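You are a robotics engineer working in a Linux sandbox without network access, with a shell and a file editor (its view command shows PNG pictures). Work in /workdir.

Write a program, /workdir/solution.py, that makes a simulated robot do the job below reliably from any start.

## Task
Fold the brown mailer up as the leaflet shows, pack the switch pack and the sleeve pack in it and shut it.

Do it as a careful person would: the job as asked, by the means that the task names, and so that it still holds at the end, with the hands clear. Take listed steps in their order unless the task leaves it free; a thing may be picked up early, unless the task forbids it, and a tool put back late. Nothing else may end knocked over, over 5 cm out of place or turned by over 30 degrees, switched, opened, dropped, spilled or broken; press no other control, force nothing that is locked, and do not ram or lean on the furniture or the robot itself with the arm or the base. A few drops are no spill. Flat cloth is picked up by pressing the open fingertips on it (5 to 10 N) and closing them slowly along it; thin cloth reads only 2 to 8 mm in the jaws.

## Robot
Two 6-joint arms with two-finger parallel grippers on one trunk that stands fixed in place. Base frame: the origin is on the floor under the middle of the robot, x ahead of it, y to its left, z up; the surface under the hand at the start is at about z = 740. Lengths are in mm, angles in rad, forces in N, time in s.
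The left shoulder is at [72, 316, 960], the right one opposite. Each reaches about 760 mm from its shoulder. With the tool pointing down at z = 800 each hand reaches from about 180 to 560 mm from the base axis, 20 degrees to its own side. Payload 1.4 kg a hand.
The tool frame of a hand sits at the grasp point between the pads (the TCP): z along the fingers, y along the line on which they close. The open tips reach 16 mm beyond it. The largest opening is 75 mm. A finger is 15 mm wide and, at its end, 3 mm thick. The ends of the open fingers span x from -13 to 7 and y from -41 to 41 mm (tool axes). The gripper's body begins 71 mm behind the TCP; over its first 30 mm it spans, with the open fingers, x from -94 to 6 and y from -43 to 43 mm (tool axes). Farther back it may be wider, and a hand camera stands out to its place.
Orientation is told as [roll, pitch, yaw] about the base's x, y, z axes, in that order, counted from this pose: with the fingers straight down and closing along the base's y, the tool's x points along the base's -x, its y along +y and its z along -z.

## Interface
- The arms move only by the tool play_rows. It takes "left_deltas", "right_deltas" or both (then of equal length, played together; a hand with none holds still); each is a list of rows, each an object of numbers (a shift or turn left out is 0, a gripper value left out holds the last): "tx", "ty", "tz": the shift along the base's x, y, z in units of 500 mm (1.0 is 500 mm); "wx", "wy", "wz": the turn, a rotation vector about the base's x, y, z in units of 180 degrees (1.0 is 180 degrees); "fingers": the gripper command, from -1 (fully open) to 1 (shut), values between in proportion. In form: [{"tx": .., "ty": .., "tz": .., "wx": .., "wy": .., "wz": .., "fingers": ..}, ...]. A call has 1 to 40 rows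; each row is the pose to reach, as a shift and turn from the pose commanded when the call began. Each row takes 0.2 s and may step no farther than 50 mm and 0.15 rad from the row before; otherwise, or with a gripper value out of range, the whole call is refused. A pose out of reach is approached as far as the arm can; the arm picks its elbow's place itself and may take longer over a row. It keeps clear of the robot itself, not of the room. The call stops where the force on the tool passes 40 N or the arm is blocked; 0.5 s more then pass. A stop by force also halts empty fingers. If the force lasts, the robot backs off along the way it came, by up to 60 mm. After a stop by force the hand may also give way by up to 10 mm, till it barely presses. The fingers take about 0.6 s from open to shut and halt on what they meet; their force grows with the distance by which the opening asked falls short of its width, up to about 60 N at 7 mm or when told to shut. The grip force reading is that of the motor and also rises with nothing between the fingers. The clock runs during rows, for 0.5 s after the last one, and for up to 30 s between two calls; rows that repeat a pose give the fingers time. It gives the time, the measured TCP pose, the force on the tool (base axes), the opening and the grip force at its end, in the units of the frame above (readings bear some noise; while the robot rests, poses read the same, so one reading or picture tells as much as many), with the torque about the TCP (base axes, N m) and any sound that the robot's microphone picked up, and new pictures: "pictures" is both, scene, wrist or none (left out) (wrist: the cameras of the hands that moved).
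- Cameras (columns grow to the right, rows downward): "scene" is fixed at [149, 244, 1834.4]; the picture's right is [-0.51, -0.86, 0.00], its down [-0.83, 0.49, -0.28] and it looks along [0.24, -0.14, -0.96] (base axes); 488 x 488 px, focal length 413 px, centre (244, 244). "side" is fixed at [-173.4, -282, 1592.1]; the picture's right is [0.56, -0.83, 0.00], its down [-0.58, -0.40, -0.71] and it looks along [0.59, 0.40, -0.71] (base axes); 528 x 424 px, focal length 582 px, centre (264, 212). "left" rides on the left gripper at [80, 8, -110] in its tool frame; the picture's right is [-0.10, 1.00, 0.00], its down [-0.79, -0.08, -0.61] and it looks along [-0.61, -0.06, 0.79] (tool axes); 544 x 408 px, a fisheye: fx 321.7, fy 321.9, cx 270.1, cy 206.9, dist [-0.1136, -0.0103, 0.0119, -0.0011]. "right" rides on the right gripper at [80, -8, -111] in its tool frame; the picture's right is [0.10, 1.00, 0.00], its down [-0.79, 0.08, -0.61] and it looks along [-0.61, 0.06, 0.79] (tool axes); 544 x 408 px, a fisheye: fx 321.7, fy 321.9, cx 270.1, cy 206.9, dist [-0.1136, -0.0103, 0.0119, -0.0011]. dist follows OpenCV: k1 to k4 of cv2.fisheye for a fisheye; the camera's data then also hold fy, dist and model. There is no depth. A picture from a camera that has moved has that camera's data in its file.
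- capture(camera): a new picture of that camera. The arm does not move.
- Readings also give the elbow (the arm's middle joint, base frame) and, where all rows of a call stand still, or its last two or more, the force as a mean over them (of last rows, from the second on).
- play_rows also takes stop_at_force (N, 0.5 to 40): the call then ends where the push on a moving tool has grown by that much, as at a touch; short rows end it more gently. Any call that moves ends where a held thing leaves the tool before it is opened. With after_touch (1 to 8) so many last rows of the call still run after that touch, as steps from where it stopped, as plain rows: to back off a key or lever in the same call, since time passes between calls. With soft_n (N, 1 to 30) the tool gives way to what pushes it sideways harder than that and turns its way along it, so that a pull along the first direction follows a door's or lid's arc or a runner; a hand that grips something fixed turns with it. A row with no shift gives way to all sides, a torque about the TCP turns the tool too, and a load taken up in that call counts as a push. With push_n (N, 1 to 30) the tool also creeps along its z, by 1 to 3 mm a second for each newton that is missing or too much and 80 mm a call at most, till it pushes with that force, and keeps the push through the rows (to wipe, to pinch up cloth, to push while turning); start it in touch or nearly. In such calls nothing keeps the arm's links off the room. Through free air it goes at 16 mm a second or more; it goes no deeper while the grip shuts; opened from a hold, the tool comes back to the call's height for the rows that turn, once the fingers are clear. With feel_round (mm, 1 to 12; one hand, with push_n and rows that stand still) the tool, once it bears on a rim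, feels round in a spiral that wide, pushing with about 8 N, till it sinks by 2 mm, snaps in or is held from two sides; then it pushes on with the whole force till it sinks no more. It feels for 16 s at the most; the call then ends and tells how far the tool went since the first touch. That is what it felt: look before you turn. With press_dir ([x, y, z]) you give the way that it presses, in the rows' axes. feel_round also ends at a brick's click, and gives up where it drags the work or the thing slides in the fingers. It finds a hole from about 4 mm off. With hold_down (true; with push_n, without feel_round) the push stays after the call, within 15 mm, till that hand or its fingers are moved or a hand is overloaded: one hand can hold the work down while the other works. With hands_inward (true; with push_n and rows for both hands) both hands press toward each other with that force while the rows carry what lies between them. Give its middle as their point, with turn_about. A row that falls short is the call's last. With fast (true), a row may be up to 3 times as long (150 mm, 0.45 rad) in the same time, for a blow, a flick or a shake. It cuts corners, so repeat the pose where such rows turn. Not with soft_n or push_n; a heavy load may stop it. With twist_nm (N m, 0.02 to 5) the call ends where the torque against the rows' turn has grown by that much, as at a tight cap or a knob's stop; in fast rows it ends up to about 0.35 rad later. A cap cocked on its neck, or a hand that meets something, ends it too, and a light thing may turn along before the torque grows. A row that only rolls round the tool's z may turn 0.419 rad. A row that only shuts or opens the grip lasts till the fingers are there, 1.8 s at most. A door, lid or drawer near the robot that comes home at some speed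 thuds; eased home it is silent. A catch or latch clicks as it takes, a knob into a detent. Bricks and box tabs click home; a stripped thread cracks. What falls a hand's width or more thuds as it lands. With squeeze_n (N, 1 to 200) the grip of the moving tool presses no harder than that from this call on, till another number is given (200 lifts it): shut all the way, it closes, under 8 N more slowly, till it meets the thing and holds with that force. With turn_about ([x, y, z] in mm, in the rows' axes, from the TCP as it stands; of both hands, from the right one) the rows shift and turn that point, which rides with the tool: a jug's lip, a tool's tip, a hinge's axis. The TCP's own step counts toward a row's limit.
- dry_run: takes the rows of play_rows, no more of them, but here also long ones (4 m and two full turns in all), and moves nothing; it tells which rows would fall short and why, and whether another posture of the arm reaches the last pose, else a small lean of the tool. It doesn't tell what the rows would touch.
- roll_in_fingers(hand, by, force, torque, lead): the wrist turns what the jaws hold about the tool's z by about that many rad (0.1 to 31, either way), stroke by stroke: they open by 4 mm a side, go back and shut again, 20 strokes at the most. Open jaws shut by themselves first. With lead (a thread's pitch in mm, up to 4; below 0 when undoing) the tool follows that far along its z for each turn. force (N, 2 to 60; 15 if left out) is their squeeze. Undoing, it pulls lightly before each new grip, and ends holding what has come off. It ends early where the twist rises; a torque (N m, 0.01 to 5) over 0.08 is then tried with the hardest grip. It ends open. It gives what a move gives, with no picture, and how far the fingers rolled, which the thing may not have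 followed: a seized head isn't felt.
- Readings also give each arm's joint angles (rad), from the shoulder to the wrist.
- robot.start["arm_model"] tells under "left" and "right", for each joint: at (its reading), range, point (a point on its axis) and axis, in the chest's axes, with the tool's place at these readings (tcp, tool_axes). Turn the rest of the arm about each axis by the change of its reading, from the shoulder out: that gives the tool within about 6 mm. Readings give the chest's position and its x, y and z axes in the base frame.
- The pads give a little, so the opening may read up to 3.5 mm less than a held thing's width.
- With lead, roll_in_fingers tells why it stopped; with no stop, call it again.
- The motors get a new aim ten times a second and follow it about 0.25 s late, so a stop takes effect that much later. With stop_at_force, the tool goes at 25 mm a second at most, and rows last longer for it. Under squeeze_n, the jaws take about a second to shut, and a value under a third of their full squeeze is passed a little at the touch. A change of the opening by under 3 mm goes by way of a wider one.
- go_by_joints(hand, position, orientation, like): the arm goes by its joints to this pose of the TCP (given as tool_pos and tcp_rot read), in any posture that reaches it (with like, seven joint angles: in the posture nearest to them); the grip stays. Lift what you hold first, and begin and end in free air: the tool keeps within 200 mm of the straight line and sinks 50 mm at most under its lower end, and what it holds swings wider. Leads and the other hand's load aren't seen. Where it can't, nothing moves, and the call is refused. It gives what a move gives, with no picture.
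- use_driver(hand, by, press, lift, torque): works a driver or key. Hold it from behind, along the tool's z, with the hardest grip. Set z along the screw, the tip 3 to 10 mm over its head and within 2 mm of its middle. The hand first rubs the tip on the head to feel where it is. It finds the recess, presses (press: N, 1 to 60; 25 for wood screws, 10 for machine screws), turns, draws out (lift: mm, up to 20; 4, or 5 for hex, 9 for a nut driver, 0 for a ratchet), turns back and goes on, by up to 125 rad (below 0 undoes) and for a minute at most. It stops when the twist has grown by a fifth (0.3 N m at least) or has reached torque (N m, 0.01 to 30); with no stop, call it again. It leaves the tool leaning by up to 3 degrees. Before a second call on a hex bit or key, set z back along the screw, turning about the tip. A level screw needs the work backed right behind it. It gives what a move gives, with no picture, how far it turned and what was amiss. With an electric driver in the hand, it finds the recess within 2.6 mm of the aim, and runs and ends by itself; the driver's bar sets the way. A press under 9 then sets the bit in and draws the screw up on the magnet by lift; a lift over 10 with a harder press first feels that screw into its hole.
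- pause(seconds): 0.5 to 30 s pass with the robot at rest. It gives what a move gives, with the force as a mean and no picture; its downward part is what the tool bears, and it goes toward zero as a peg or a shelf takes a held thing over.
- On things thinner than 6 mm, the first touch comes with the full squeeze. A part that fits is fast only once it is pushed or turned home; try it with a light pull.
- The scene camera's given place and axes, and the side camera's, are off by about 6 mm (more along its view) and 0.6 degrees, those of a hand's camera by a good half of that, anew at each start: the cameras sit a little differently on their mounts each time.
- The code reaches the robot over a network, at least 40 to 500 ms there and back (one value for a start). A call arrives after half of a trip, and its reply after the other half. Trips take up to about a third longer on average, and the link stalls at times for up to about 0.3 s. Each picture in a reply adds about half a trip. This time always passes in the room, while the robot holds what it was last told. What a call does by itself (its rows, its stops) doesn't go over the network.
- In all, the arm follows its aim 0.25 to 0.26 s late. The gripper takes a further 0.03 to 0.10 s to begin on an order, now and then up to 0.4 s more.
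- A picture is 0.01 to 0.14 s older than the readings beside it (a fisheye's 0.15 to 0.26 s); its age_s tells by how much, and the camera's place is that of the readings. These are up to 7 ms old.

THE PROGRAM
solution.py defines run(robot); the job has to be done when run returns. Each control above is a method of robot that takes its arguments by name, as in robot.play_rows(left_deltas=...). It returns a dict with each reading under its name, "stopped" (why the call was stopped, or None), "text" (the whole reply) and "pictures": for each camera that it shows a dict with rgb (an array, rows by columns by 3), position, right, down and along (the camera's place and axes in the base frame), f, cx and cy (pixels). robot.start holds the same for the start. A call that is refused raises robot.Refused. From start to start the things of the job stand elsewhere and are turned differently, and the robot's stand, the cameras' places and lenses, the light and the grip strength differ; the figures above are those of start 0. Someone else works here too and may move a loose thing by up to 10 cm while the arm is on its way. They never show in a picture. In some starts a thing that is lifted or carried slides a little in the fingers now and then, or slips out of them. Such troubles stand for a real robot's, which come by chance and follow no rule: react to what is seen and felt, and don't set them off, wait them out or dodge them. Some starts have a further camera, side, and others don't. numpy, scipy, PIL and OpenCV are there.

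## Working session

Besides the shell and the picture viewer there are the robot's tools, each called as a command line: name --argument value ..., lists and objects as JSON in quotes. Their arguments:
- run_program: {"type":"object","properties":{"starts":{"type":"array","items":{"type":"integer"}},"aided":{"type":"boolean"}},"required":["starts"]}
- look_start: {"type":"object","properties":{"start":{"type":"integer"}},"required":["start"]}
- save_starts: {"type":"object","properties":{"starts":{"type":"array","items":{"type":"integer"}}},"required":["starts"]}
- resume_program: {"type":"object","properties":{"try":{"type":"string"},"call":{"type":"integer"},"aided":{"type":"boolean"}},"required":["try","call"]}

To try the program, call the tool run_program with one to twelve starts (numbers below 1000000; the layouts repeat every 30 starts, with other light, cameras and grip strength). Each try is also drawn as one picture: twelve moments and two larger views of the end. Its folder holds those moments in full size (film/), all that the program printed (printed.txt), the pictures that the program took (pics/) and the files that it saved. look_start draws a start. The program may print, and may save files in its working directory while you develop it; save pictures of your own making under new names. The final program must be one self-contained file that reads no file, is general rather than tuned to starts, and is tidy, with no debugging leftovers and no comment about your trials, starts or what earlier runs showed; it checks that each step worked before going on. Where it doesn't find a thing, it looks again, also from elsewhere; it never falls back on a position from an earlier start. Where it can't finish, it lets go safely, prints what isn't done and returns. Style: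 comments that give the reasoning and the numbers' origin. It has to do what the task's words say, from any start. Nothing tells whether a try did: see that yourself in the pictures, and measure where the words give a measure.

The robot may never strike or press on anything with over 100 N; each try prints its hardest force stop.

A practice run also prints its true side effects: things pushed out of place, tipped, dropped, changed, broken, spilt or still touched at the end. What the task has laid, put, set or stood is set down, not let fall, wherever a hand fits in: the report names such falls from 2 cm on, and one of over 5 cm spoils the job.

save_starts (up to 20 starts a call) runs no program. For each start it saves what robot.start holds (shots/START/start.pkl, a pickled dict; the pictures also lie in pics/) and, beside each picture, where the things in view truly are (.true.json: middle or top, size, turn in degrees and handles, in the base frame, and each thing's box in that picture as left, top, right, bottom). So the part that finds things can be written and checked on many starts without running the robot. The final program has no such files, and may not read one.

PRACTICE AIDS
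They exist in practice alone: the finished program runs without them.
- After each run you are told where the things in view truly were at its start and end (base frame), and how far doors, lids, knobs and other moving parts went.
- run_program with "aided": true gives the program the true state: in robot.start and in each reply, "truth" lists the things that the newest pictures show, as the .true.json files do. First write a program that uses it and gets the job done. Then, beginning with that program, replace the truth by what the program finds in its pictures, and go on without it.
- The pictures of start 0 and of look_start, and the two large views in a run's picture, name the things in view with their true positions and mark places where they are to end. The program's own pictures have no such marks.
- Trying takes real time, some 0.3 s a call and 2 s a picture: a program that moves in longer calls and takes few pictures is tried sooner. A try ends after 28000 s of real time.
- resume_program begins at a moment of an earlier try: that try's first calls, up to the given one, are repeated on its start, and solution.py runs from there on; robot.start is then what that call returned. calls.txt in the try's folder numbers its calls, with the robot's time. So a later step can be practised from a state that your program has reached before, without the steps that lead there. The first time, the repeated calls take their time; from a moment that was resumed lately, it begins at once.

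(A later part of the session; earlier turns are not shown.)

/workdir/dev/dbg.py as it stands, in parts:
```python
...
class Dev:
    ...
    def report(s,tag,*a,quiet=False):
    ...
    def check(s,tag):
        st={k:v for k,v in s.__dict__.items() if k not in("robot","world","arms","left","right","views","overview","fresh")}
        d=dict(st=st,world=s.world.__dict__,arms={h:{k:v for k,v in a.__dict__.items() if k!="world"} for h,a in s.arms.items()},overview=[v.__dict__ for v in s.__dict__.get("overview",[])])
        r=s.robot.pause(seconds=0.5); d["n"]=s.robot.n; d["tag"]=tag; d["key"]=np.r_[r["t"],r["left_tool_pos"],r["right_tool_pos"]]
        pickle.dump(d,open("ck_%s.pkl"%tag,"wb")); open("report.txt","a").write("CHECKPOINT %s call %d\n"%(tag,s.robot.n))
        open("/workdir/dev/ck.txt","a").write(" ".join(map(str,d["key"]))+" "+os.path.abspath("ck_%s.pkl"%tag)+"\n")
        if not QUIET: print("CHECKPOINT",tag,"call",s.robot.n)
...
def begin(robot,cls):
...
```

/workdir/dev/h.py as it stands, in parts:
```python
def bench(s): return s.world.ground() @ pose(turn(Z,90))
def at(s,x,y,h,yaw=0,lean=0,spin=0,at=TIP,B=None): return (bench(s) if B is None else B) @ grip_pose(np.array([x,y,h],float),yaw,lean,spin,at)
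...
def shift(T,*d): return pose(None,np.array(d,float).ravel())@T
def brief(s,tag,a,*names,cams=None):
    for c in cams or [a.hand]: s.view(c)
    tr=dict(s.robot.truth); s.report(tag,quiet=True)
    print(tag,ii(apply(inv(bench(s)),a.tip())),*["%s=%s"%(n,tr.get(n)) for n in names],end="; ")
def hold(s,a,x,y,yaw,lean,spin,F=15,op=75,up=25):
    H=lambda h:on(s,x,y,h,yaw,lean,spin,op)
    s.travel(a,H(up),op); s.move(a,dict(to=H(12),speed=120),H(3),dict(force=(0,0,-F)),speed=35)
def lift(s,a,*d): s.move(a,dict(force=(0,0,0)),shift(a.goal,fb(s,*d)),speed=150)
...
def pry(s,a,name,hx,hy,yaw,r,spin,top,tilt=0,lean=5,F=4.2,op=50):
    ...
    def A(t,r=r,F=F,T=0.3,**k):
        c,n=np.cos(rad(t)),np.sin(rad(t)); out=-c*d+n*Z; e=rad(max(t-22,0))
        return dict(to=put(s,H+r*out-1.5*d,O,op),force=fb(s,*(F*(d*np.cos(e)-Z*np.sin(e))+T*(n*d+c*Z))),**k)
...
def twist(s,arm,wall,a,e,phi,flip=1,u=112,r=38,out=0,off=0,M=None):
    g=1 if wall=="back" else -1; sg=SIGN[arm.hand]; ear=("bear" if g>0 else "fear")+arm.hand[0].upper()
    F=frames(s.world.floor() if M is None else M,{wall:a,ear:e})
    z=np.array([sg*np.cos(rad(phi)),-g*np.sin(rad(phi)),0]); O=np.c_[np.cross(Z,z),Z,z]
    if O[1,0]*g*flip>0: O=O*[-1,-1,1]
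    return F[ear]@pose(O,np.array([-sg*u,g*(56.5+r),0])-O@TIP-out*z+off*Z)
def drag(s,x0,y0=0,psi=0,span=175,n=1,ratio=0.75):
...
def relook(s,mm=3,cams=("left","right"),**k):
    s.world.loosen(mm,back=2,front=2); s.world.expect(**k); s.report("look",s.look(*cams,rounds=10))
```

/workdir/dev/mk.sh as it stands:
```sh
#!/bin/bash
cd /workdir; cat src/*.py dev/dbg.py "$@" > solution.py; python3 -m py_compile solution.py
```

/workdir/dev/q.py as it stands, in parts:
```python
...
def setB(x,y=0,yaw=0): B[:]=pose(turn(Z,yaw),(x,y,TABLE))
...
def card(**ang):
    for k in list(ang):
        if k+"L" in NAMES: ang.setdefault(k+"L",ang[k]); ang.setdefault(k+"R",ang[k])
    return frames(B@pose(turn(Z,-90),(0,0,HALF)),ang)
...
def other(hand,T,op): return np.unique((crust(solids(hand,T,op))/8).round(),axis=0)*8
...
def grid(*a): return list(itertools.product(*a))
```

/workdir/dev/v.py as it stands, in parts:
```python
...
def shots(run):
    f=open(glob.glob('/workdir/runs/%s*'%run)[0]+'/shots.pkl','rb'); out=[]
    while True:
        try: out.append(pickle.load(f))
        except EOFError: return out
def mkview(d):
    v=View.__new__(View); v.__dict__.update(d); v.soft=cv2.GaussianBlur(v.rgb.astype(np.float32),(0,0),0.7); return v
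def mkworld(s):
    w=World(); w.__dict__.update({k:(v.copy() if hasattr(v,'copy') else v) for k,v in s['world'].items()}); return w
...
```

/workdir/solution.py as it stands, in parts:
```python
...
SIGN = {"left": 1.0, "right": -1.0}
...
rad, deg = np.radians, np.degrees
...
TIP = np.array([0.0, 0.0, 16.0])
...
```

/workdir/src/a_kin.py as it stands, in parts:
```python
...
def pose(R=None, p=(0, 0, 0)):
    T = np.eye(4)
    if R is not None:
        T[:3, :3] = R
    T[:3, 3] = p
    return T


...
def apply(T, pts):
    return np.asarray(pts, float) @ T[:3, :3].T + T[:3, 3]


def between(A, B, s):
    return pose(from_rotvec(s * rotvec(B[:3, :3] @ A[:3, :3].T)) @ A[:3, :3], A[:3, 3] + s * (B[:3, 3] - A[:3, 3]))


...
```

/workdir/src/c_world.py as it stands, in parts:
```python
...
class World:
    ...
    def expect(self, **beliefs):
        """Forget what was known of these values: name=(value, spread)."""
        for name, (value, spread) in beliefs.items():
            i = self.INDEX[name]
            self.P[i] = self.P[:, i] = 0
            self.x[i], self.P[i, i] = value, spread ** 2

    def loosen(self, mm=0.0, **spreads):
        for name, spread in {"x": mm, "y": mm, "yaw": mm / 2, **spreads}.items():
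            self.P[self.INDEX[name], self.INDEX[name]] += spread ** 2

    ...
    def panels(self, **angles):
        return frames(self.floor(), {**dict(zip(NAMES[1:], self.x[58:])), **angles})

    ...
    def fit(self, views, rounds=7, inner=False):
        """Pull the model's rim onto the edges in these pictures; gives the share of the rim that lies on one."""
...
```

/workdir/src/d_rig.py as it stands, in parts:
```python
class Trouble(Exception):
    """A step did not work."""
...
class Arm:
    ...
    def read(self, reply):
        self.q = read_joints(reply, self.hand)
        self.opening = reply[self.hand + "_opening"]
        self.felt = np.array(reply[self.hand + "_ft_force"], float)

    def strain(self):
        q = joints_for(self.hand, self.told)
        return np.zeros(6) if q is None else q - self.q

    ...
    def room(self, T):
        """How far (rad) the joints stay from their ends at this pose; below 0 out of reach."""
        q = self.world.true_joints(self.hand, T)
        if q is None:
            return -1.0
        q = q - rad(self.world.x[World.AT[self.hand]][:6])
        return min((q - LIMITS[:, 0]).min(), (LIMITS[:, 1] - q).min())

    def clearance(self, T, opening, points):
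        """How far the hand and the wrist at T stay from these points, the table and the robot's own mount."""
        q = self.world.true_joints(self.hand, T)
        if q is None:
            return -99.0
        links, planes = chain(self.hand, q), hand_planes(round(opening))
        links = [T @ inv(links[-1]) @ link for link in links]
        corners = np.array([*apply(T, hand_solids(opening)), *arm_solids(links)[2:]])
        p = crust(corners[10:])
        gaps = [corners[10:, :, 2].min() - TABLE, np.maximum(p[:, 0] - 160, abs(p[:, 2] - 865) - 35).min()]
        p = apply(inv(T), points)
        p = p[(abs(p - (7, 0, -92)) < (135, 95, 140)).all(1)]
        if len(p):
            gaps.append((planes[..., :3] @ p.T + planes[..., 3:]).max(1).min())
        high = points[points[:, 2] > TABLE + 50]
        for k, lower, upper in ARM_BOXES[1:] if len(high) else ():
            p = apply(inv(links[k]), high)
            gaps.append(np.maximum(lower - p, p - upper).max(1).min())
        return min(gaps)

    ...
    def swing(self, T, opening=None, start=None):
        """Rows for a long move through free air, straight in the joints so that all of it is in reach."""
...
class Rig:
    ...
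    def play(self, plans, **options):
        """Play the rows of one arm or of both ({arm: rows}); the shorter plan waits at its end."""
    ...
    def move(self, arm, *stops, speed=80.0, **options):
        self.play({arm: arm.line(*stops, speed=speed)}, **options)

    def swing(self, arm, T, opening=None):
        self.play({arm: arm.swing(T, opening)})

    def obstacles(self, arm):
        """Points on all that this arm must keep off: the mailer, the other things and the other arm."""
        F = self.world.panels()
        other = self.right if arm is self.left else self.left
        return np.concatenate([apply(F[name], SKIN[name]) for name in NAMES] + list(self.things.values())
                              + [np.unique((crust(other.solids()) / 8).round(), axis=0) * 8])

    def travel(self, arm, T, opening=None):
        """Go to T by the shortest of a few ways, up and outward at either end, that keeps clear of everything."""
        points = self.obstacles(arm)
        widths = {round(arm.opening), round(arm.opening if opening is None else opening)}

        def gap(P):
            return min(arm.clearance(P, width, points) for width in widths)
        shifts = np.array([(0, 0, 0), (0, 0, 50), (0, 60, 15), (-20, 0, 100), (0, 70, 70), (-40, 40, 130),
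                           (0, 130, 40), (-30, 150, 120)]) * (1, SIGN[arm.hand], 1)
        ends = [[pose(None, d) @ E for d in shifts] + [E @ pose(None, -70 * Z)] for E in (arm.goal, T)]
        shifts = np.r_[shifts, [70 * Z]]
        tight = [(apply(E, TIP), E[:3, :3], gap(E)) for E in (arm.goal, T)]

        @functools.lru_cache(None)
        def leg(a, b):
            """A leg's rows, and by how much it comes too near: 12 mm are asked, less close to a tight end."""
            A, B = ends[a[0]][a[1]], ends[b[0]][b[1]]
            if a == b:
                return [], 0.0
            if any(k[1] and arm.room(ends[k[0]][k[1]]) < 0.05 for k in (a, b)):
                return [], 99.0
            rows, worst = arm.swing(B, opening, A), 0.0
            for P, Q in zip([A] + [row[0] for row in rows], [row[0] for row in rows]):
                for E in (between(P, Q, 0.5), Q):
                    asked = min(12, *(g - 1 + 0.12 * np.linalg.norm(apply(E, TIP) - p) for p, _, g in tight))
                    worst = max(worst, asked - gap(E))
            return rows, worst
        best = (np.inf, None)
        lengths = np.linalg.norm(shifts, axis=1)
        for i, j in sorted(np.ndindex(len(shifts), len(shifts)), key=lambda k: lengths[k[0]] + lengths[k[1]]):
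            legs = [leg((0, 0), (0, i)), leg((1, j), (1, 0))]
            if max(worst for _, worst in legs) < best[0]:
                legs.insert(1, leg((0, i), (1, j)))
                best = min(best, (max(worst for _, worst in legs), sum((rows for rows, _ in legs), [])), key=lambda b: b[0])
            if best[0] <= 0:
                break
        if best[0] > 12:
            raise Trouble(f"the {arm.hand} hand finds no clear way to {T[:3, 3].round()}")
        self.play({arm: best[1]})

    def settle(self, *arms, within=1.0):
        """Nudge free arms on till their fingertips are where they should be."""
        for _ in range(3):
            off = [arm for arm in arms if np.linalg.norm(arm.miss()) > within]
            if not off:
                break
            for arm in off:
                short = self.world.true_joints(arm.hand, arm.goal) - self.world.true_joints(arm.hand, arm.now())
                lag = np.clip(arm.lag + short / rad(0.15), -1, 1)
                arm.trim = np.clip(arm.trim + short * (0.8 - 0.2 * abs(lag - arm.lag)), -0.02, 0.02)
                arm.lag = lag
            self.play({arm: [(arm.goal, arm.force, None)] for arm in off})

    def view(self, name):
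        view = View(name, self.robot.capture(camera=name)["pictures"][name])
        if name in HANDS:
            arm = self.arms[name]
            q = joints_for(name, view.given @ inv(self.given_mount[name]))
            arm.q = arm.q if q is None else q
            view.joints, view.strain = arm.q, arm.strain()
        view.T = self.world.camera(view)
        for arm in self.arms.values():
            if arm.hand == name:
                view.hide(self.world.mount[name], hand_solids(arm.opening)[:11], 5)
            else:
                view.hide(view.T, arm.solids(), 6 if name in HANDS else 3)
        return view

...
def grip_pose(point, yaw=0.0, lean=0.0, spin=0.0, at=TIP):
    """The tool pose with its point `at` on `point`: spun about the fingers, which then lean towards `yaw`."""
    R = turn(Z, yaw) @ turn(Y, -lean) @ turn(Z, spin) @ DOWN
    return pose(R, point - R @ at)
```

```bash
cd /workdir; cat >> dev/h.py <<'E'
def tipat(s,p,yaw,lean,spin,at=TIP): return pose(None,p)@pose(bench(s)[:3,:3])@grip_pose(np.zeros(3),yaw,lean,spin,at)
def ears(s,a):
    g=SIGN[a.hand]; t=a.hand[0].upper(); w=s.world
    for ear,k,o,e0 in (("bear"+t,1,(-30,40,90),-42),("fear"+t,-1,(-60,25,60),-25)):
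        P=lambda e,up=0:shift(tipat(s,apply(w.panels(**{ear:e})[ear],(-g*125,k*90,-6)),g*o[0],o[1],g*o[2]),0,0,up)
        s.travel(a,P(e0),0); s.move(a,*[P(e) for e in np.linspace(e0,146,12)[1:]],dict(rows=2),speed=70); brief(s,ear,a,ear,"M")
        s.move(a,*[P(e) for e in (120,90,60)],P(45,10),speed=100); w.expect(**{ear:(73,8)})
    relook(s,1)
def flap(s,a):
    g=SIGN[a.hand]; t=a.hand[0].upper(); w=s.world
    pry(s,a,"inner"+t,0,g*157.6,-g*90,63,g*90,72); relook(s,1,**{"top"+t:(7,5),"inner"+t:(7,5),"outer"+t:(0,2)})
    P=lambda y,h:at(s,0,g*y,h,-g*90,60,g*90); A=lambda r,t:P(93.2+r*np.cos(rad(t))+3*np.sin(rad(t)),1.5+r*np.sin(rad(t)))
    s.travel(a,P(245,15),0); s.move(a,P(235,5),P(205,5),speed=60); brief(s,"under",a,"inner"+t,"outer"+t)
    s.move(a,A(110,15),A(105,30),A(85,48),A(55,70),A(50,88),A(50,105),dict(rows=2),speed=80); brief(s,"up"+t,a,"inner"+t,"outer"+t,"fear"+t,"M",cams=["side",a.hand])
    s.move(a,A(55,75),A(90,45),A(150,33),speed=100)
    relook(s,1,**{"top"+t:(7,5),"inner"+t:(7,5),"outer"+t:(47,6)})
def floor_hold(s,a,F=14): g=SIGN[a.hand]; hold(s,a,5,g*30,-g*15,28,0,F,50)
E
cat > dev/e11.py <<'E'
def run(robot):
    s,tag=begin(robot,Setup)
    L,R=s.left,s.right; w=s.world
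    if tag=="front":
        drag(s,420,10,0)
        hold(s,R,0,-163,90,35,0,14); relook(s,2); ears(s,L)
        hold(s,L,0,163,-90,35,0,14); lift(s,R,0,0,20); ears(s,R); s.check("ears"); tag="ears"
    if tag=="ears":
        flap(s,R); floor_hold(s,R); lift(s,L,0,0,20); flap(s,L); s.check("flaps")
E
bash dev/mk.sh dev/h.py dev/e11.py
```

```text
(no output)
```

resume_program --try "runs/045_start26" --call 181 --aided true

```text
start 26: the program crashed; ended at 381 s after 75 calls; force stops 0; side effects: sm box is still touched; picture: runs/046_start26/film.png
truly, at the start (base frame, mm): brown mailer middle [392.0, 27.0, 742.0], turned -76.0 degrees; switch pack middle [404.0, -317.0, 749.0], turned -107.0 degrees; brown mailer inside top [395.0, 28.0, 743.0], turned -76.0 degrees; sleeve pack middle [565.0, 377.0, 748.0], turned 3.0 degrees; brown mailer right front ear middle [336.0, -105.0, 742.0], turned to -0.0 degrees (shut 90.0, open 0.0); brown mailer right outer wall middle [421.0, -93.0, 742.0], turned to -0.0 degrees (shut 90.0, open 0.0); brown mailer right wall top middle [429.0, -126.0, 742.0], turned to -0.0 degrees (shut 90.0, open 0.0); brown mailer right inner wall middle [437.0, -158.0, 742.0], turned to -0.0 degrees (shut 90.0, open 0.0); brown mailer front wall middle [307.0, 7.0, 742.0], turned to -0.0 degrees (shut 90.0, open 0.0); brown mailer right back ear middle [502.0, -64.0, 742.0], turned to -0.0 degrees (shut 90.0, open 0.0); brown mailer back wall middle [476.0, 48.0, 742.0], turned to -0.0 degrees (shut 90.0, open 0.0); brown mailer left front ear middle [281.0, 119.0, 742.0], turned to -0.0 degrees (shut 90.0, open 0.0); brown mailer left inner wall middle [346.0, 213.0, 742.0], turned to -0.0 degrees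 (shut 90.0, open 0.0); brown mailer left outer wall middle [362.0, 148.0, 742.0], turned to -0.0 degrees (shut 90.0, open 0.0); brown mailer right lid wing middle [584.0, -33.0, 742.0], turned to -0.0 degrees (shut 90.0, open 0.0); brown mailer left wall top middle [354.0, 181.0, 742.0], turned to -0.0 degrees (shut 90.0, open 0.0)
truly, at the end (base frame, mm): brown mailer middle [426.0, 14.0, 741.0], turned -89.0 degrees; switch pack middle [347.0, -325.0, 749.0], turned -118.0 degrees; brown mailer inside top [430.0, 14.0, 743.0], turned -89.0 degrees; sleeve pack middle [565.0, 377.0, 748.0], turned 3.0 degrees; brown mailer left inner wall middle [424.0, 202.0, 757.0], turned to 0.2 degrees (shut 90.0, open 0.0); brown mailer front wall middle [357.0, 13.0, 769.0], turned to 64.7 degrees (shut 90.0, open 0.0); brown mailer back wall middle [504.0, 15.0, 763.0], turned to 45.6 degrees (shut 90.0, open 0.0); brown mailer left wall top middle [424.0, 172.0, 743.0], turned to 24.1 degrees (shut 90.0, open 0.0); brown mailer right front ear middle [380.0, -84.0, 778.0], turned to 72.7 degrees (shut 90.0, open 0.0); brown mailer left outer wall middle [425.0, 138.0, 742.0], turned to 0.1 degrees (shut 90.0, open 0.0); brown mailer right outer wall middle [428.0, -110.0, 742.0], turned to 0.2 degrees (shut 90.0, open 0.0); brown mailer left front ear middle [378.0, 112.0, 778.0], turned to 70.3 degrees (shut 90.0, open 0.0); brown mailer left back ear middle [485.0, 113.0, 779.0], turned to 71.9 degrees (shut 90.0, open 0.0); brown mailer right back ear middle [505.0, -100.0, 762.0], turned to -1.4 degrees (shut 90.0, open 0.0); brown mailer right wall top middle [428.0, -143.0, 743.0], turned to 22.2 degrees (shut 90.0, open 0.0); brown mailer lid middle [564.0, 16.0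, 824.0], turned to -0.6 degrees (shut 90.0, open 0.0)
truly, parts that move: brown mailer right front ear turns from 90 (shut) to 0 (open) degrees: -0 at the start, -17.7 to 138.4 on the way, 72.7 at the end; brown mailer right outer wall turns from 90 (shut) to 0 (open) degrees: -0 at the start, -2.6 to 6.6 on the way, 0.2 at the end; brown mailer right wall top turns from 90 (shut) to 0 (open) degrees: -0 at the start, -0.8 to 54.8 on the way, 22.2 at the end; brown mailer right inner wall turns from 90 (shut) to 0 (open) degrees: -0 at the start, -0 to 16.1 on the way, 2.2 at the end; brown mailer front wall turns from 90 (shut) to 0 (open) degrees: -0 at the start, -0 to 140.9 on the way, 64.7 at the end; brown mailer right back ear turns from 90 (shut) to 0 (open) degrees: -0 at the start, -2.1 to -0 on the way, -1.4 at the end; brown mailer back wall turns from 90 (shut) to 0 (open) degrees: -0 at the start, -0 to 73.3 on the way, 45.6 at the end; brown mailer left front ear turns from 90 (shut) to 0 (open) degrees: -0 at the start, -7.7 to 136.2 on the way, 70.3 at the end
4 | 422.7 13.5 -91.8 front=74 back=64 fearR=6 || M=(421, 20, 742, -92, 0) bearR=-1.1 fearL=-1.2 fearR=7 wingR=-1.2
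bearL (49,71,38) bearL=138.6 M=(421, 20, 742, -92, 0); fearL (-39,69,39) fearL=136.2 M=(421, 19, 742, -92, 0); 202 t273 look 0.89 | 423.2 13.8 -92.0 front=72 back=63 fearR=6 fearL=66 bearL=72 || M=(421, 19, 742, -92, 0) bearL=72 bearR=-1.0 fearL=71 fearR=7 front=68 innerR=1.0 wingR=-1.4
bearR (51,-65,43) bearR=-1.5 M=(427, 20, 742, -90, 0); fearR (-38,-73,38) fearR=138.3 M=(426, 20, 742, -90, 0); 215 t302 look 0.56 | 427.2 13.7 -90.4 front=70 back=63 fearR=66 bearR=73 fearL=66 bearL=72 || M=(426, 20, 742, -90, 0) bearL=72 bearR=-1.5 fearL=71 fearR=73 front=65
CHECKPOINT ears call 216
pry (1,-159,60) innerR=16.1; off (-1,-169,70) innerR=1.4 M=(426, 20, 742, -90, 0); pry (1,-147,59) innerR=13.9; off (-1,-170,65) innerR=7.1 M=(426, 20, 748, -90, 4); 227 t321 look 0.23 | 428.5 13.5 -90.3 front=69 back=62 fearR=66 bearR=74 topR=7 innerR=7 fearL=67 bearL=71 || M=(426, 20, 748, -90, 4) bearL=72 bearR=-1.5 fearL=71 fearR=73 innerR=7 outerL=2.6 outerR=7 topR=35 wingR=-1.4
under (-5,-213,25) innerR=7.1 outerR=-0.1; upR (30,-141,36) innerR=2.9 outerR=-0.1 fearR=73.0 M=(443, 71, 742, -86, 0); 236 t333 look 0.11 | 428.3 13.3 -89.8 front=69 back=60 fearR=66 bearR=74 outerR=51 topR=8 innerR=8 fearL=67 bearL=72 || M=(426, 18, 772, -89, 12) back=46 bearL=72 bearR=-1.5 fearL=70 fearR=73 innerL=5 innerR=2.2 outerL=2.2 topL=4.5 topR=13
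pry (4,140,59) innerL=-1.2; off (1,167,69) innerL=-1.2 M=(426, 15, 741, -89, 0); pry (3,137,58) innerL=-0.7; off (1,168,71) innerL=-0.7 M=(426, 15, 741, -89, 0); pry (1,155,60) innerL=13.7; off (-1,171,69) innerL=-0.0 M=(426, 14, 741, -89, 0); pry (1,148,58) innerL=11.7; off (0,169,68) innerL=0.2 M=(426, 14, 741, -89, 0); Traceback (most recent call last):
  File "<frozen runpy>", line 203, in _run_module_as_main
  File "<frozen runpy>", line 88, in _run_code
  File "solution.py", line 1063, in run
    flap(s,R); floor_hold(s,R); lift(s,L,0,0,20); flap(s,L); s.check("flaps")
                                                  ~~~~^^^^^
  File "solution.py", line 1048, in flap
    pry(s,a,"inner"+t,0,g*157.6,-g*90,63,g*90,72); relook(s,1,**{"top"+t:(7,5),"inner"+t:(7,5),"outer"+t:(0,2)})
    ~~~^^^^^^^^^^^^^^^^^^^^^^^^^^^^^^^^^^^^^^^^^^
  File "solution.py", line 1017, in pry
    raise Trouble("pry")
<run_path>.Trouble: pry
```

```bash
cd /workdir/dev; head -5 ../runs/046*/report.txt | cut -c1-200; head -22 ../runs/046*/joints.txt | awk -F'|' '{print $1,$2,$7,$8}'; python3 - <<'E'
from v import *
for s in shots("046")[:8]:
    if not s['views']: continue
    out=[]
    for b0 in (70,55,42):
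        w=mkworld(s); tr=s['truth']; M=tr.get('M')
        w.expect(back=(b0,5),lid=(0,1),x=(M[0],2),y=(M[1]-5.5,2),yaw=(M[3]-.5,1.5),**{k:(v,1) for k,v in tr.items() if k not in("M","back","lid")}); w.loosen(front=4)
        sh=w.fit([mkview(d) for d in s['views']],rounds=10); out.append((round(sh,2),round(w['back'],1),round(w['front'],1)))
    print(s['n'],s['tag'],[d['name'] for d in s['views']],*max(out),tr.get('back'),tr.get('front'))
E
```

```text
188 t250 look 0.76 0.91 | 422.0 13.3 -91.9 front=74 back=66 fearR=6 || M=(421, 20, 742, -92, 0) bearR=-1.1 fearL=-1.2 fearR=7 wingR=-1.2
192 t255 look 0.94 | 422.7 13.5 -91.8 front=74 back=64 fearR=6 || M=(421, 20, 742, -92, 0) bearR=-1.1 fearL=-1.2 fearR=7 wingR=-1.2
195 t263 bearL  | 422.7 13.5 -91.8 front=74 back=64 fearR=6 || M=(421, 20, 742, -92, 0) back=63 bearL=139 bearR=-1.1 fearL=-1.2 fearR=7
199 t272 fearL  | 422.7 13.5 -91.8 front=74 back=64 fearR=6 bearL=73 || M=(421, 19, 742, -92, 0) back=63 bearL=72 bearR=-1.0 fearL=136 fearR=7 front=70 innerR=1.0
202 t273 look 0.89 | 423.2 13.8 -92.0 front=72 back=63 fearR=6 fearL=66 bearL=72 || M=(421, 19, 742, -92, 0) bearL=72 bearR=-1.0 fearL=71 fearR=7 front=68 innerR=1.0 wingR=-1.4
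182 l  4   mv  12.49   7.39  -1.60   0.69  17.19  27.79   felt  -3.00   2.00   1.10   miss   0.45   0.00   0.04 
183 r 20   mv  23.09 -16.39  16.79 -42.69  28.99 -68.12   felt  -0.20  -0.30   2.40   miss   0.33  -0.46   0.50 
184 l 20   mv -19.48  19.88 -28.59  10.94  -5.39 -19.25   felt   1.20  -0.80   2.60   miss   9.40   0.09   1.79 
184 r 20   mv   8.14  -0.17   6.42  -7.91   1.66   8.31   felt  -1.10  -1.20   3.60   miss  -2.57   3.40   0.80 
185 l  2   mv   0.00  -7.28  -3.90  12.20  -0.11   0.00   felt  -0.50   0.00  -1.80   miss   4.16   0.05   0.90 
185 r  2   mv  -0.40  -7.91  -4.41  12.09   0.00  -0.17   felt   1.80   1.10  -1.50   miss   0.94   1.37   0.20 
189 r  6   mv  -6.10   6.59   2.74  -4.15 -20.85 -42.72   felt   1.20   1.20  -0.30   miss   0.56   0.16   0.27 
190 r  7   mv   0.00   3.55   1.20  -4.30   0.52  -0.29   felt  -0.70   0.20  17.60   miss   1.06  -0.81   0.19 
193 l 19   mv   0.49   8.91  13.97 -49.10   3.33 112.28   felt  -1.70   2.80   2.50   miss  12.17   6.45   8.55 
194 l 13   mv   9.11  -8.19  10.71  -1.55   5.90   6.70   felt  -2.20   2.50   0.60   miss   1.13   6.47  -3.56 
196 l  4   mv  -8.55  -2.77   1.78   1.50  -6.80  -6.77   felt  -1.60  -0.20  -2.50   miss   0.91   0.23  -0.82 
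197 l 12   mv   5.61  -9.11   5.27  26.53  -2.41 -55.52   felt  -6.10   7.30   6.30   miss  -5.75  17.25   0.53 
198 l 13   mv   7.51   8.19 -16.16   3.55   1.38   6.70   felt   3.00  -0.30   0.60   miss   2.64   4.19  -1.61 
200 l  4   mv  -7.96  -4.56   4.74   1.91  -3.96  -8.33   felt   2.60  -0.80  -0.60   miss   0.56  -0.68  -0.33 
203 l 16   mv  -7.55  11.18 -13.83  16.03 -17.28 -98.76   felt  -3.50   0.20   1.40   miss   1.02   0.41   0.18 
204 l  7   mv   0.06   3.09   1.20  -4.01   0.40   0.00   felt   1.40  -1.20  15.20   miss   1.05   0.80   0.99 
205 r  5   mv  -0.11  -3.15  -1.20   4.24  -0.80  -0.11   felt  -2.30   0.30  -1.50   miss  -0.43  -1.44  -1.06 
206 r 25   mv   2.69   7.33   5.21 -39.53  26.24 152.29   felt  -1.50  -1.30   2.30   miss -11.35   0.07  -4.62 
207 r 13   mv   9.51  -7.22   6.30  -2.18   6.70   7.91   felt  -2.20  -1.50   1.10   miss   0.42   0.30  -0.02 
209 r  4   mv  -8.82  -4.09   4.73   0.30  -5.77  -7.23   felt  -1.90   0.90  -3.00   miss  -1.12  -1.62  -1.63 
210 r 11   mv   8.88  -7.62   4.41  21.08  -6.02 -51.17   felt  -2.50  -1.60   1.10   miss  -1.20  -0.66  -0.62 
211 r 13   mv   4.13   8.02 -17.42   8.71   3.84   4.07   felt   2.00  -0.30   2.00   miss   4.39  -9.43  -4.03 
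188 look ['scene', 'left', 'right'] 0.94 64.4 73.9 None None
192 look ['left', 'right'] 0.94 64.1 74.3 None None
195 bearL ['left'] 0.91 63.0 73.8 63.4 None
199 fearL ['left'] 0.9 63.5 69.0 63.4 69.7
202 look ['left', 'right'] 0.89 63.8 68.8 None 68.4
208 bearR ['right'] 0.85 41.2 69.9 41.0 68.4
212 fearR ['right'] 0.96 41.1 65.6 41.0 65.6
215 look ['left', 'right'] 0.83 41.6 64.1 None 64.7
```

View /workdir/runs/046_start26/film.png

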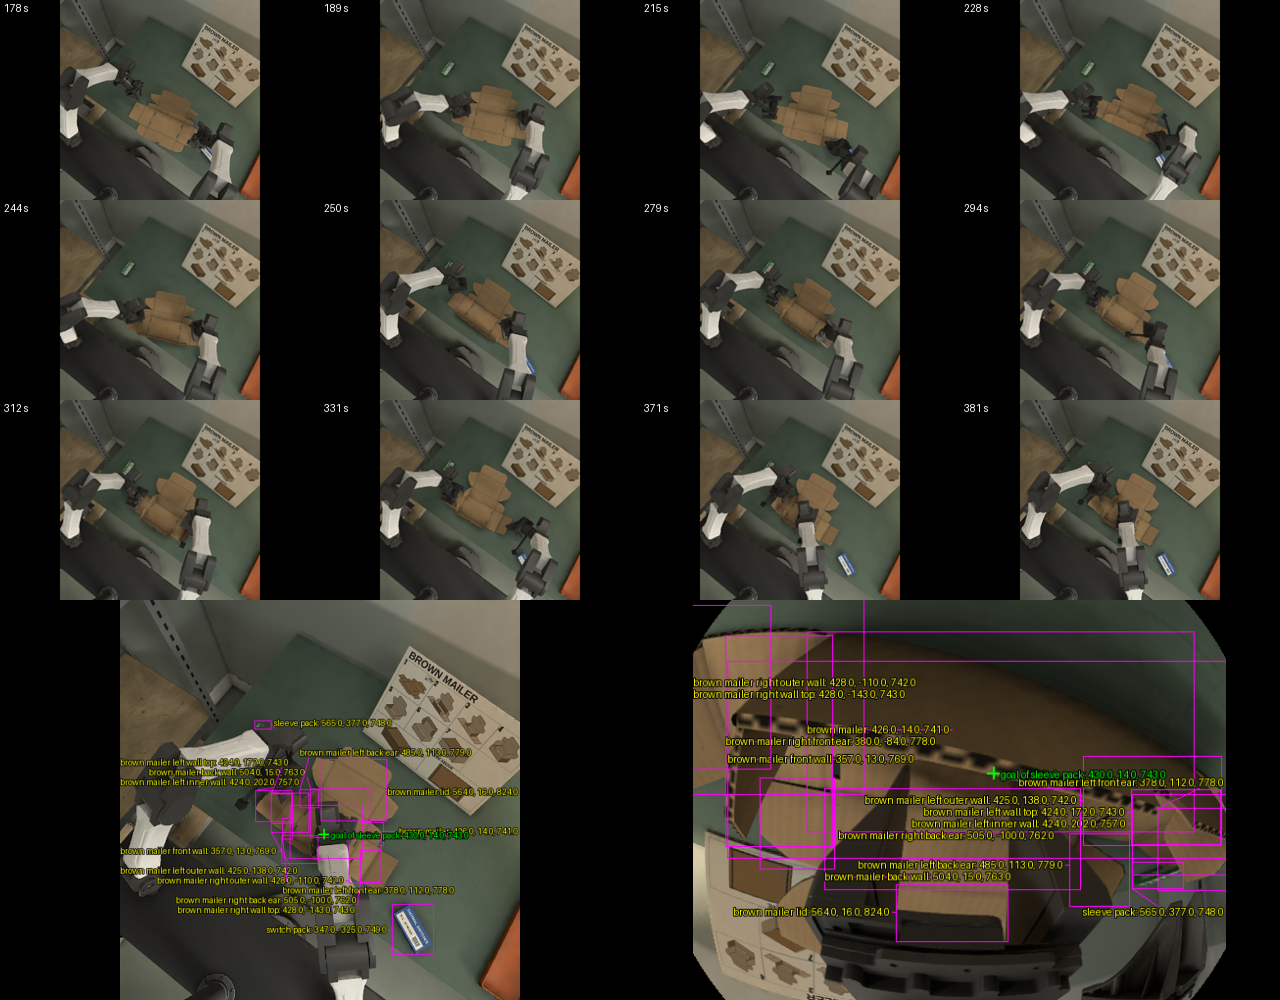

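```bash
cd /workdir; cat > dev/e10.py <<'E'
def run(robot):
    s,tag=begin(robot,Setup); w=s.world; L,R=s.left,s.right
    hold(s,L,0,163,-90,35,0,16); relook(s,2)
    W=lambda a,**kw:twist(s,R,"front",a,np.interp(a,(40,70,90,147),(25,8,0,-22)),42,-1,**kw)
    a=74; s.move(R,W(a),speed=50)
    for t in (68,60,72,84,96,45,62,90,110,150):
        s.move(R,dict(to=W(a)),dict(open=0,rows=4),*[dict(to=W(x),force=(0,0,-3 if x<110 else -8)) for x in np.linspace(a,t,5)],dict(rows=2,force=(0,0,-3 if t<110 else -8)))
        s.view("left"); s.view("right"); f=s.robot.truth.get("front"); st=deg(R.strain()[5])
        s.move(R,dict(open=60,rows=4),W(t if t<100 else t-35 if t<120 else 85),dict(rows=3)); s.view("left"); s.view("right"); a=s.robot.truth["front"]; print(t,"at",f,"strain %.1f"%st,"->",a,s.robot.truth.get("back")); s.report("x",quiet=True)
E
bash dev/mk.sh dev/h.py dev/e10.py
```

```text
(no output)
```

resume_program --try "runs/045_start26" --call 181 --aided true

```text
start 26: the program ran to its end; ended at 321 s after 65 calls; force stops 0; side effects: sm box left inner is still touched; picture: runs/047_start26/film.png
truly, at the start (base frame, mm): brown mailer middle [392.0, 27.0, 742.0], turned -76.0 degrees; switch pack middle [404.0, -317.0, 749.0], turned -107.0 degrees; brown mailer inside top [395.0, 28.0, 743.0], turned -76.0 degrees; sleeve pack middle [565.0, 377.0, 748.0], turned 3.0 degrees; brown mailer right front ear middle [336.0, -105.0, 742.0], turned to -0.0 degrees (shut 90.0, open 0.0); brown mailer right outer wall middle [421.0, -93.0, 742.0], turned to -0.0 degrees (shut 90.0, open 0.0); brown mailer right wall top middle [429.0, -126.0, 742.0], turned to -0.0 degrees (shut 90.0, open 0.0); brown mailer right inner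 wall middle [437.0, -158.0, 742.0], turned to -0.0 degrees (shut 90.0, open 0.0); brown mailer front wall middle [307.0, 7.0, 742.0], turned to -0.0 degrees (shut 90.0, open 0.0); brown mailer right back ear middle [502.0, -64.0, 742.0], turned to -0.0 degrees (shut 90.0, open 0.0); brown mailer back wall middle [476.0, 48.0, 742.0], turned to -0.0 degrees (shut 90.0, open 0.0); brown mailer left front ear middle [281.0, 119.0, 742.0], turned to -0.0 degrees (shut 90.0, open 0.0); brown mailer left inner wall middle [346.0, 213.0, 742.0], turned to -0.0 degrees (shut 90.0, open 0.0); brown mailer left outer wall middle [362.0, 148.0, 742.0], turned to -0.0 degrees (shut 90.0, open 0.0); brown mailer right lid wing middle [584.0, -33.0, 742.0], turned to -0.0 degrees (shut 90.0, open 0.0); brown mailer left wall top middle [354.0, 181.0, 742.0], turned to -0.0 degrees (shut 90.0, open 0.0)
truly, at the end (base frame, mm): brown mailer middle [384.0, -28.0, 742.0], turned -68.0 degrees; switch pack middle [328.0, -336.0, 749.0], turned -117.0 degrees; brown mailer inside top [388.0, -27.0, 743.0], turned -68.0 degrees; sleeve pack middle [565.0, 377.0, 748.0], turned 3.0 degrees; brown mailer left wall top middle [325.0, 118.0, 741.0], turned to -1.0 degrees (shut 90.0, open 0.0); brown mailer right front ear middle [372.0, -157.0, 771.0], turned to 4.8 degrees (shut 90.0, open 0.0); brown mailer left inner wall middle [313.0, 149.0, 741.0], turned to 1.2 degrees (shut 90.0, open 0.0); brown mailer left outer wall middle [338.0, 87.0, 742.0], turned to -0.0 degrees (shut 90.0, open 0.0); brown mailer left front ear middle [284.0, 55.0, 770.0], turned to -2.5 degrees (shut 90.0, open 0.0); brown mailer right outer wall middle [430.0, -143.0, 742.0], turned to -0.0 degrees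 (shut 90.0, open 0.0); brown mailer left back ear middle [405.0, 104.0, 768.0], turned to 0.8 degrees (shut 90.0, open 0.0); brown mailer right wall top middle [443.0, -175.0, 742.0], turned to 0.9 degrees (shut 90.0, open 0.0); brown mailer right inner wall middle [455.0, -206.0, 743.0], turned to 0.8 degrees (shut 90.0, open 0.0); brown mailer front wall middle [327.0, -51.0, 771.0], turned to 80.7 degrees (shut 90.0, open 0.0); brown mailer right back ear middle [491.0, -109.0, 768.0], turned to -1.0 degrees (shut 90.0, open 0.0); brown mailer left lid wing middle [442.0, 107.0, 848.0], turned to 0.9 degrees (shut 90.0, open 0.0)
truly, parts that move: brown mailer right front ear turns from 90 (shut) to 0 (open) degrees: -0 at the start, -20.1 to 21.4 on the way, 4.8 at the end; brown mailer right outer wall turns from 90 (shut) to 0 (open) degrees: -0 at the start, -0 to 0.9 on the way, -0 at the end; brown mailer right wall top turns from 90 (shut) to 0 (open) degrees: -0 at the start, -0 to 1.2 on the way, 0.9 at the end; brown mailer right inner wall turns from 90 (shut) to 0 (open) degrees: -0 at the start, -0 to 1.2 on the way, 0.8 at the end; brown mailer front wall turns from 90 (shut) to 0 (open) degrees: -0 at the start, -0 to 144.7 on the way, 80.7 at the end; brown mailer right back ear turns from 90 (shut) to 0 (open) degrees: -0 at the start, -1.1 to -0 on the way, -1 at the end; brown mailer back wall turns from 90 (shut) to 0 (open) degrees: -0 at the start, -0 to -0 on the way, -0 at the end; brown mailer left front ear turns from 90 (shut) to 0 (open) degrees: -0 at the start, -16.8 to -0 on the way, -2.5 at the end
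resumed /workdir/runs/045_start26/ck_front.pkl mismatch 0.5
185 t240 look 0.79 | 381.7 -34.7 -69.7 front=74 back=67 fearR=6 || M=(380, -29, 742, -69, 0) bearR=-1.1 fearL=-1.2 fearR=7 front=74 innerR=1.2 topR=1.2
68 at 69.6 strain -0.6 -> 73.2 None
60 at 60.5 strain -0.7 -> 60.5 None
72 at 72.6 strain 0.7 -> 72.7 None
84 at 84.0 strain 1.2 -> 75.1 None
96 at 96.1 strain 1.2 -> 75.1 None
45 at 44.8 strain -0.8 -> 58.6 None
62 at 62.2 strain 0.5 -> 62.2 None
90 at 90.6 strain 0.8 -> 75.1 None
110 at 110.7 strain 1.8 -> 75.2 None
150 at 144.7 strain 6.9 -> 80.7 None
```

```bash
cd /workdir
cat > dev/e10.py <<'E'
def run(robot):
    s,tag=begin(robot,Setup); w=s.world; L,R=s.left,s.right
    hold(s,L,0,163,-90,35,0,16); relook(s,2)
    W=lambda a,**kw:twist(s,R,"front",a,np.interp(a,(40,70,90,147),(25,8,0,-22)),42,-1,**kw)
    a=74; s.move(R,W(a),speed=50)
    for t,p in ((142,0),(142,0),(142,0),(142,20),(150,0),(150,0),(150,20),(156,0),(162,0)):
        s.move(R,dict(to=W(a)),dict(open=0,rows=4),*[dict(to=W(x),force=(0,0,-3 if x<110 else -8)) for x in np.linspace(a,t,5)])
        s.view("left"); s.view("right"); f=s.robot.truth.get("front"); st=deg(R.strain()[5]); op=R.opening
        if p: R.read(robot.pause(seconds=p)); print("later strain %.1f"%deg(R.strain()[5]))
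        s.move(R,dict(to=W(120),force=(0,0,-4)),W(100),dict(open=50,rows=4)); s.view("left"); s.view("right"); a=s.robot.truth["front"]; print(t,p,"at",f,"strain %.1f"%st,op,"->",a); s.report("x",quiet=True)
E
bash dev/mk.sh dev/h.py dev/e10.py
```

```text
(no output)
```

resume_program --try "runs/045_start26" --call 181 --aided true

```text
start 26: the program crashed; ended at 366 s after 53 calls; force stops 4, the hardest at 44 N; side effects: sm box right front ear is still touched; sm box left roll is still touched; picture: runs/048_start26/film.png
truly, at the start (base frame, mm): brown mailer middle [392.0, 27.0, 742.0], turned -76.0 degrees; switch pack middle [404.0, -317.0, 749.0], turned -107.0 degrees; brown mailer inside top [395.0, 28.0, 743.0], turned -76.0 degrees; sleeve pack middle [565.0, 377.0, 748.0], turned 3.0 degrees; brown mailer right front ear middle [336.0, -105.0, 742.0], turned to -0.0 degrees (shut 90.0, open 0.0); brown mailer right outer wall middle [421.0, -93.0, 742.0], turned to -0.0 degrees (shut 90.0, open 0.0); brown mailer right wall top middle [429.0, -126.0, 742.0], turned to -0.0 degrees (shut 90.0, open 0.0); brown mailer right inner wall middle [437.0, -158.0, 742.0], turned to -0.0 degrees (shut 90.0, open 0.0); brown mailer front wall middle [307.0, 7.0, 742.0], turned to -0.0 degrees (shut 90.0, open 0.0); brown mailer right back ear middle [502.0, -64.0, 742.0], turned to -0.0 degrees (shut 90.0, open 0.0); brown mailer back wall middle [476.0, 48.0, 742.0], turned to -0.0 degrees (shut 90.0, open 0.0); brown mailer left front ear middle [281.0, 119.0, 742.0], turned to -0.0 degrees (shut 90.0, open 0.0); brown mailer left inner wall middle [346.0, 213.0, 742.0], turned to -0.0 degrees (shut 90.0, open 0.0);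 brown mailer left outer wall middle [362.0, 148.0, 742.0], turned to -0.0 degrees (shut 90.0, open 0.0); brown mailer right lid wing middle [584.0, -33.0, 742.0], turned to -0.0 degrees (shut 90.0, open 0.0); brown mailer left wall top middle [354.0, 181.0, 742.0], turned to -0.0 degrees (shut 90.0, open 0.0)
truly, at the end (base frame, mm): brown mailer middle [406.0, -12.0, 742.0], turned -61.0 degrees; switch pack middle [377.0, -303.0, 749.0], turned -128.0 degrees; brown mailer inside top [409.0, -10.0, 743.0], turned -61.0 degrees; sleeve pack middle [565.0, 377.0, 748.0], turned 3.0 degrees; brown mailer left wall top middle [330.0, 127.0, 742.0], turned to 1.2 degrees (shut 90.0, open 0.0); brown mailer right front ear middle [425.0, -130.0, 768.0], turned to -25.4 degrees (shut 90.0, open 0.0); brown mailer left outer wall middle [346.0, 97.0, 742.0], turned to 0.0 degrees (shut 90.0, open 0.0); brown mailer left inner wall middle [314.0, 156.0, 743.0], turned to 0.6 degrees (shut 90.0, open 0.0); brown mailer right outer wall middle [465.0, -121.0, 742.0], turned to 0.6 degrees (shut 90.0, open 0.0); brown mailer left front ear middle [318.0, 70.0, 765.0], turned to -16.5 degrees (shut 90.0, open 0.0); brown mailer right wall top middle [481.0, -150.0, 742.0], turned to 0.9 degrees (shut 90.0, open 0.0); brown mailer left back ear middle [411.0, 122.0, 768.0], turned to 0.8 degrees (shut 90.0, open 0.0); brown mailer right inner wall middle [497.0, -180.0, 744.0], turned to 0.9 degrees (shut 90.0, open 0.0); brown mailer right back ear middle [522.0, -80.0, 768.0], turned to -1.0 degrees (shut 90.0, open 0.0); brown mailer front wall middle [377.0, -27.0, 760.0], turned to 142.8 degrees (shut 90.0, open 0.0); brown mailer right lid wing middle [550.0, -52.0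, 847.0], turned to -1.1 degrees (shut 90.0, open 0.0)
truly, parts that move: brown mailer right front ear turns from 90 (shut) to 0 (open) degrees: -0 at the start, -25.6 to 7.1 on the way, -25.4 at the end; brown mailer right outer wall turns from 90 (shut) to 0 (open) degrees: -0 at the start, -0 to 1.4 on the way, 0.6 at the end; brown mailer right wall top turns from 90 (shut) to 0 (open) degrees: -0 at the start, -0 to 1.2 on the way, 0.9 at the end; brown mailer right inner wall turns from 90 (shut) to 0 (open) degrees: -0 at the start, -0 to 1.2 on the way, 0.9 at the end; brown mailer front wall turns from 90 (shut) to 0 (open) degrees: -0 at the start, -0 to 145.4 on the way, 142.8 at the end; brown mailer right back ear turns from 90 (shut) to 0 (open) degrees: -0 at the start, -1.1 to -0 on the way, -1 at the end; brown mailer back wall turns from 90 (shut) to 0 (open) degrees: -0 at the start, -0 to -0 on the way, -0 at the end; brown mailer left front ear turns from 90 (shut) to 0 (open) degrees: -0 at the start, -20.7 to -0 on the way, -16.5 at the end
resumed /workdir/runs/045_start26/ck_front.pkl mismatch 0.5
185 t240 look 0.75 | 381.6 -34.4 -69.6 front=74 back=66 fearR=6 || M=(380, -29, 742, -69, 0) bearR=-1.1 fearL=-1.2 fearR=7 front=74 innerR=1.2 topR=1.2
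142 0 at 139.9 strain 4.2 2.0 -> 78.0
142 0 at 140.3 strain 4.2 2.3 -> 80.1
142 0 at 140.4 strain 3.9 2.2 -> 81.3
later strain 3.1
142 20 at 140.7 strain 3.9 2.3 -> 84.5
150 0 at 144.6 strain 7.1 2.3 -> 85.3
150 0 at 144.9 strain 6.2 2.0 -> 85.7
later strain 5.8
150 20 at 144.8 strain 6.5 2.2 -> 86.8
   # 229 stopped in row 20 (right hand): the force on the tool passed its limit at 40 N (the readings are from after the stop); the commanded pose is now the measured on
   # 230 stopped in row 5 (right hand): the force on the tool passed its limit at 44 N (the readings are from after the stop); the commanded pose is now the measured one
   # 231 stopped in row 5 (right hand): the force on the tool passed its limit at 42 N (the readings are from after the stop); the commanded pose is now the measured one
   # 232 stopped in row 5 (right hand): the force on the tool passed its limit at 40 N (the readings are from after the stop); the commanded pose is now the measured one
Traceback (most recent call last):
  File "solution.py", line 1061, in run
    s.move(R,dict(to=W(a)),dict(open=0,rows=4),*[dict(to=W(x),force=(0,0,-3 if x<110 else -8)) for x in np.linspace(a,t,5)])
    ~~~~~~^^^^^^^^^^^^^^^^^^^^^^^^^^^^^^^^^^^^^^^^^^^^^^^^^^^^^^^^^^^^^^^^^^^^^^^^^^^^^^^^^^^^^^^^^^^^^^^^^^^^^^^^^^^^^^^^^^
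  File "solution.py", line 765, in move
    self.play({arm: arm.line(*stops, speed=speed)}, **options)
    ~~~~~~~~~^^^^^^^^^^^^^^^^^^^^^^^^^^^^^^^^^^^^^^^^^^^^^^^^^
  File "solution.py", line 725, in play
    raise Trouble(why)
<run_path>.Trouble: stopped in row 5 (right hand): the force on the tool passed its limit at 40 N (the readings are from after the stop); the commanded pose is now the measured one
```

```bash
cd /workdir
python3 - <<'E'
s=open('src/d_rig.py').read()
a=s.index('    def travel('); b=s.index('    def settle(')
s=s[:a]+'''    def travel(self, arm, T, opening=None):
        """Go to T by the shortest of a few ways, up and outward at either end, that keeps clear of everything."""
        points = self.obstacles(arm)
        widths = {round(arm.opening), round(arm.opening if opening is None else opening)}

        def gap(P):
            return min(arm.clearance(P, width, points) for width in widths)
        shifts = np.array([(0, 0, 0), (0, 0, 50), (0, 60, 15), (-20, 0, 100), (0, 70, 70), (-40, 40, 130),
                           (0, 130, 40), (-30, 150, 120)]) * (1, SIGN[arm.hand], 1)
        places = [P for E in (arm.goal, T) for P in [pose(None, d) @ E for d in shifts] + [E @ pose(None, -70 * Z)]]
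        n = len(places) // 2
        ends = [(apply(E, TIP), gap(E)) for E in (arm.goal, T)]

        @functools.lru_cache(None)
        def leg(i, j):
            """A leg's rows, and by how much it comes too near: 20 mm are asked, less close to a tight end."""
            if i == j:
                return [], 0.0
            if any(k % n and arm.room(places[k]) < 0.05 for k in (i, j)):
                return [], 99.0
            rows, worst, P = [], 0.0, places[i]
            for Q, force, _ in arm.swing(places[j], None, P):
                # The arm cuts corners at full speed, so it goes at half of it where there is little room.
                parts = 4 if min(gap(P), gap(Q)) < 35 else 1
                for k in range(parts - 1, -1, -1):
                    E = between(Q, P, k / parts)
                    asked = min(20, *(g - 1 + 0.12 * np.linalg.norm(apply(E, TIP) - p) for p, g in ends))
                    worst = max(worst, asked - gap(E))
                    rows += [(E, force, opening)] * (k % 2 == 0)
                if worst > 10:
                    break
                P = Q
            return rows, worst
        best, way = 10.0, None
        detour = [np.linalg.norm(P[:3, 3] - arm.goal[:3, 3]) for P in places[:n]]
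        for i, j in sorted(np.ndindex(n, n), key=lambda k: detour[k[0]] + detour[k[1]]):
            first, last = leg(0, i), leg(n + j, n)
            if max(first[1], last[1]) < best and leg(i, n + j)[1] < best:
                best, way = max(first[1], last[1], leg(i, n + j)[1]), first[0] + leg(i, n + j)[0] + last[0]
            if best <= 1:
                break
        if way is None:
            raise Trouble(f"the {arm.hand} hand finds no clear way to {T[:3, 3].round()}")
        self.play({arm: way})

'''+s[b:]
s=s.replace('''    def view(self, name):''','''    def wait(self, seconds):
        while seconds > 0:
            self.robot.pause(seconds=min(seconds, 30))
            seconds -= 30

    def view(self, name):''')
s=s.replace("(135, 95, 140)","(140, 100, 148)")
open('src/d_rig.py','w').write(s)
E
cd dev; python3 - <<'E'
from q import *
setB(420,0,0); A=dict(front=87,back=87)
O=other("right",P(0,-163,3,90,35,0),75)
G=grid(range(-120,1,15),(20,30,40,50),range(-120,180,30))
for ear,wall in (("fearL","front"),("bearL","back")):
    g=1 if wall=="back" else -1
    for es in ((0,30),(70,110,140),(0,30,70,110,140)):
        S=[(apply(F[ear],(-125,g*(56.5+34),-6)),F,(ear,)) for e in es for F in [card(**{**A,ear:e})]]
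        if es[0]==0: S+=[(apply(F[ear],(-u,g*(56.5+34),-24)),F,()) for u in (125,150) for F in [card(**A)]]
        print(ear,es,best("left",S,0,G,O,7))
E
```

```text
fearL (0, 30) [(19, (-60, 20, -30), 'front:f+0@1'), (18, (-60, 30, -30), 'fearL:f+0@2'), (17, (-90, 40, 0), 'fearL:f+0@2'), (17, (-90, 30, 0), 'fearL:f+0@2'), (17, (-90, 20, 0), 'fearL:f+0@2'), (16, (-30, 30, -60), 'fearL:f+0@2'), (16, (-45, 30, -30), 'fearL:f+0@2')]
fearL (70, 110, 140) [(15, (-75, 20, 150), 'front:f+0@2'), (14, (-75, 30, 150), 'front:f+0@2'), (14, (-90, 50, 0), 'arm@2'), (14, (-90, 40, 150), 'front:f+0@2'), (12, (-75, 40, 0), 'front:f-1@2'), (12, (-75, 30, -30), 'front:f-0@2'), (11, (-45, 20, 120), 'front:f+1@2')]
fearL (0, 30, 70, 110, 140) [(15, (-75, 20, 150), 'fearL:f-0@5'), (14, (-75, 30, 150), 'front:f+0@4'), (12, (-75, 40, 0), 'front:f-1@4'), (12, (-75, 30, -30), 'front:f-0@4'), (11, (-45, 20, 120), 'front:f+1@4'), (11, (-60, 20, -30), 'tuck:arm3@3'), (11, (-75, 50, 0), 'arm@5')]
bearL (0, 30) [(15, (-90, 50, 90), 'bearL:f-0@2'), (11, (-75, 50, 90), 'bearL:f+0@2'), (11, (-90, 40, 150), 'bearL:f+0@2'), (11, (-105, 40, 150), 'bearL:f+0@3'), (10, (-75, 40, 150), 'bearL:f+0@2'), (9, (-60, 40, 150), 'bearL:f+0@2'), (9, (-75, 30, 150), 'tuck:cam3@2')]
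bearL (70, 110, 140) [(17, (-15, 50, 30), 'arm@2'), (16, (-45, 40, -30), 'lid:body0@2'), (16, (-60, 50, -30), 'back:f+0@2'), (15, (0, 30, -90), 'tuck:arm3@2'), (15, (-15, 30, -90), 'back:f+0@2'), (15, (-45, 40, -60), 'back:f+0@2'), (14, (0, 50, 0), 'arm@2')]
bearL (0, 30, 70, 110, 140) [(4, (-45, 40, 120), 'bearL:f+0@5'), (4, (-45, 30, 120), 'wingL:body0@4'), (4, (-60, 50, 120), 'bearL:f+0@5'), (1, (-45, 50, 120), 'bearL:f+0@5'), (1, (-45, 50, 90), 'bearL:f+0@5'), (0, (-60, 40, 120), 'wingL:body0@4'), (-1, (-15, 40, 90), 'bearL:f+0@5')]
```

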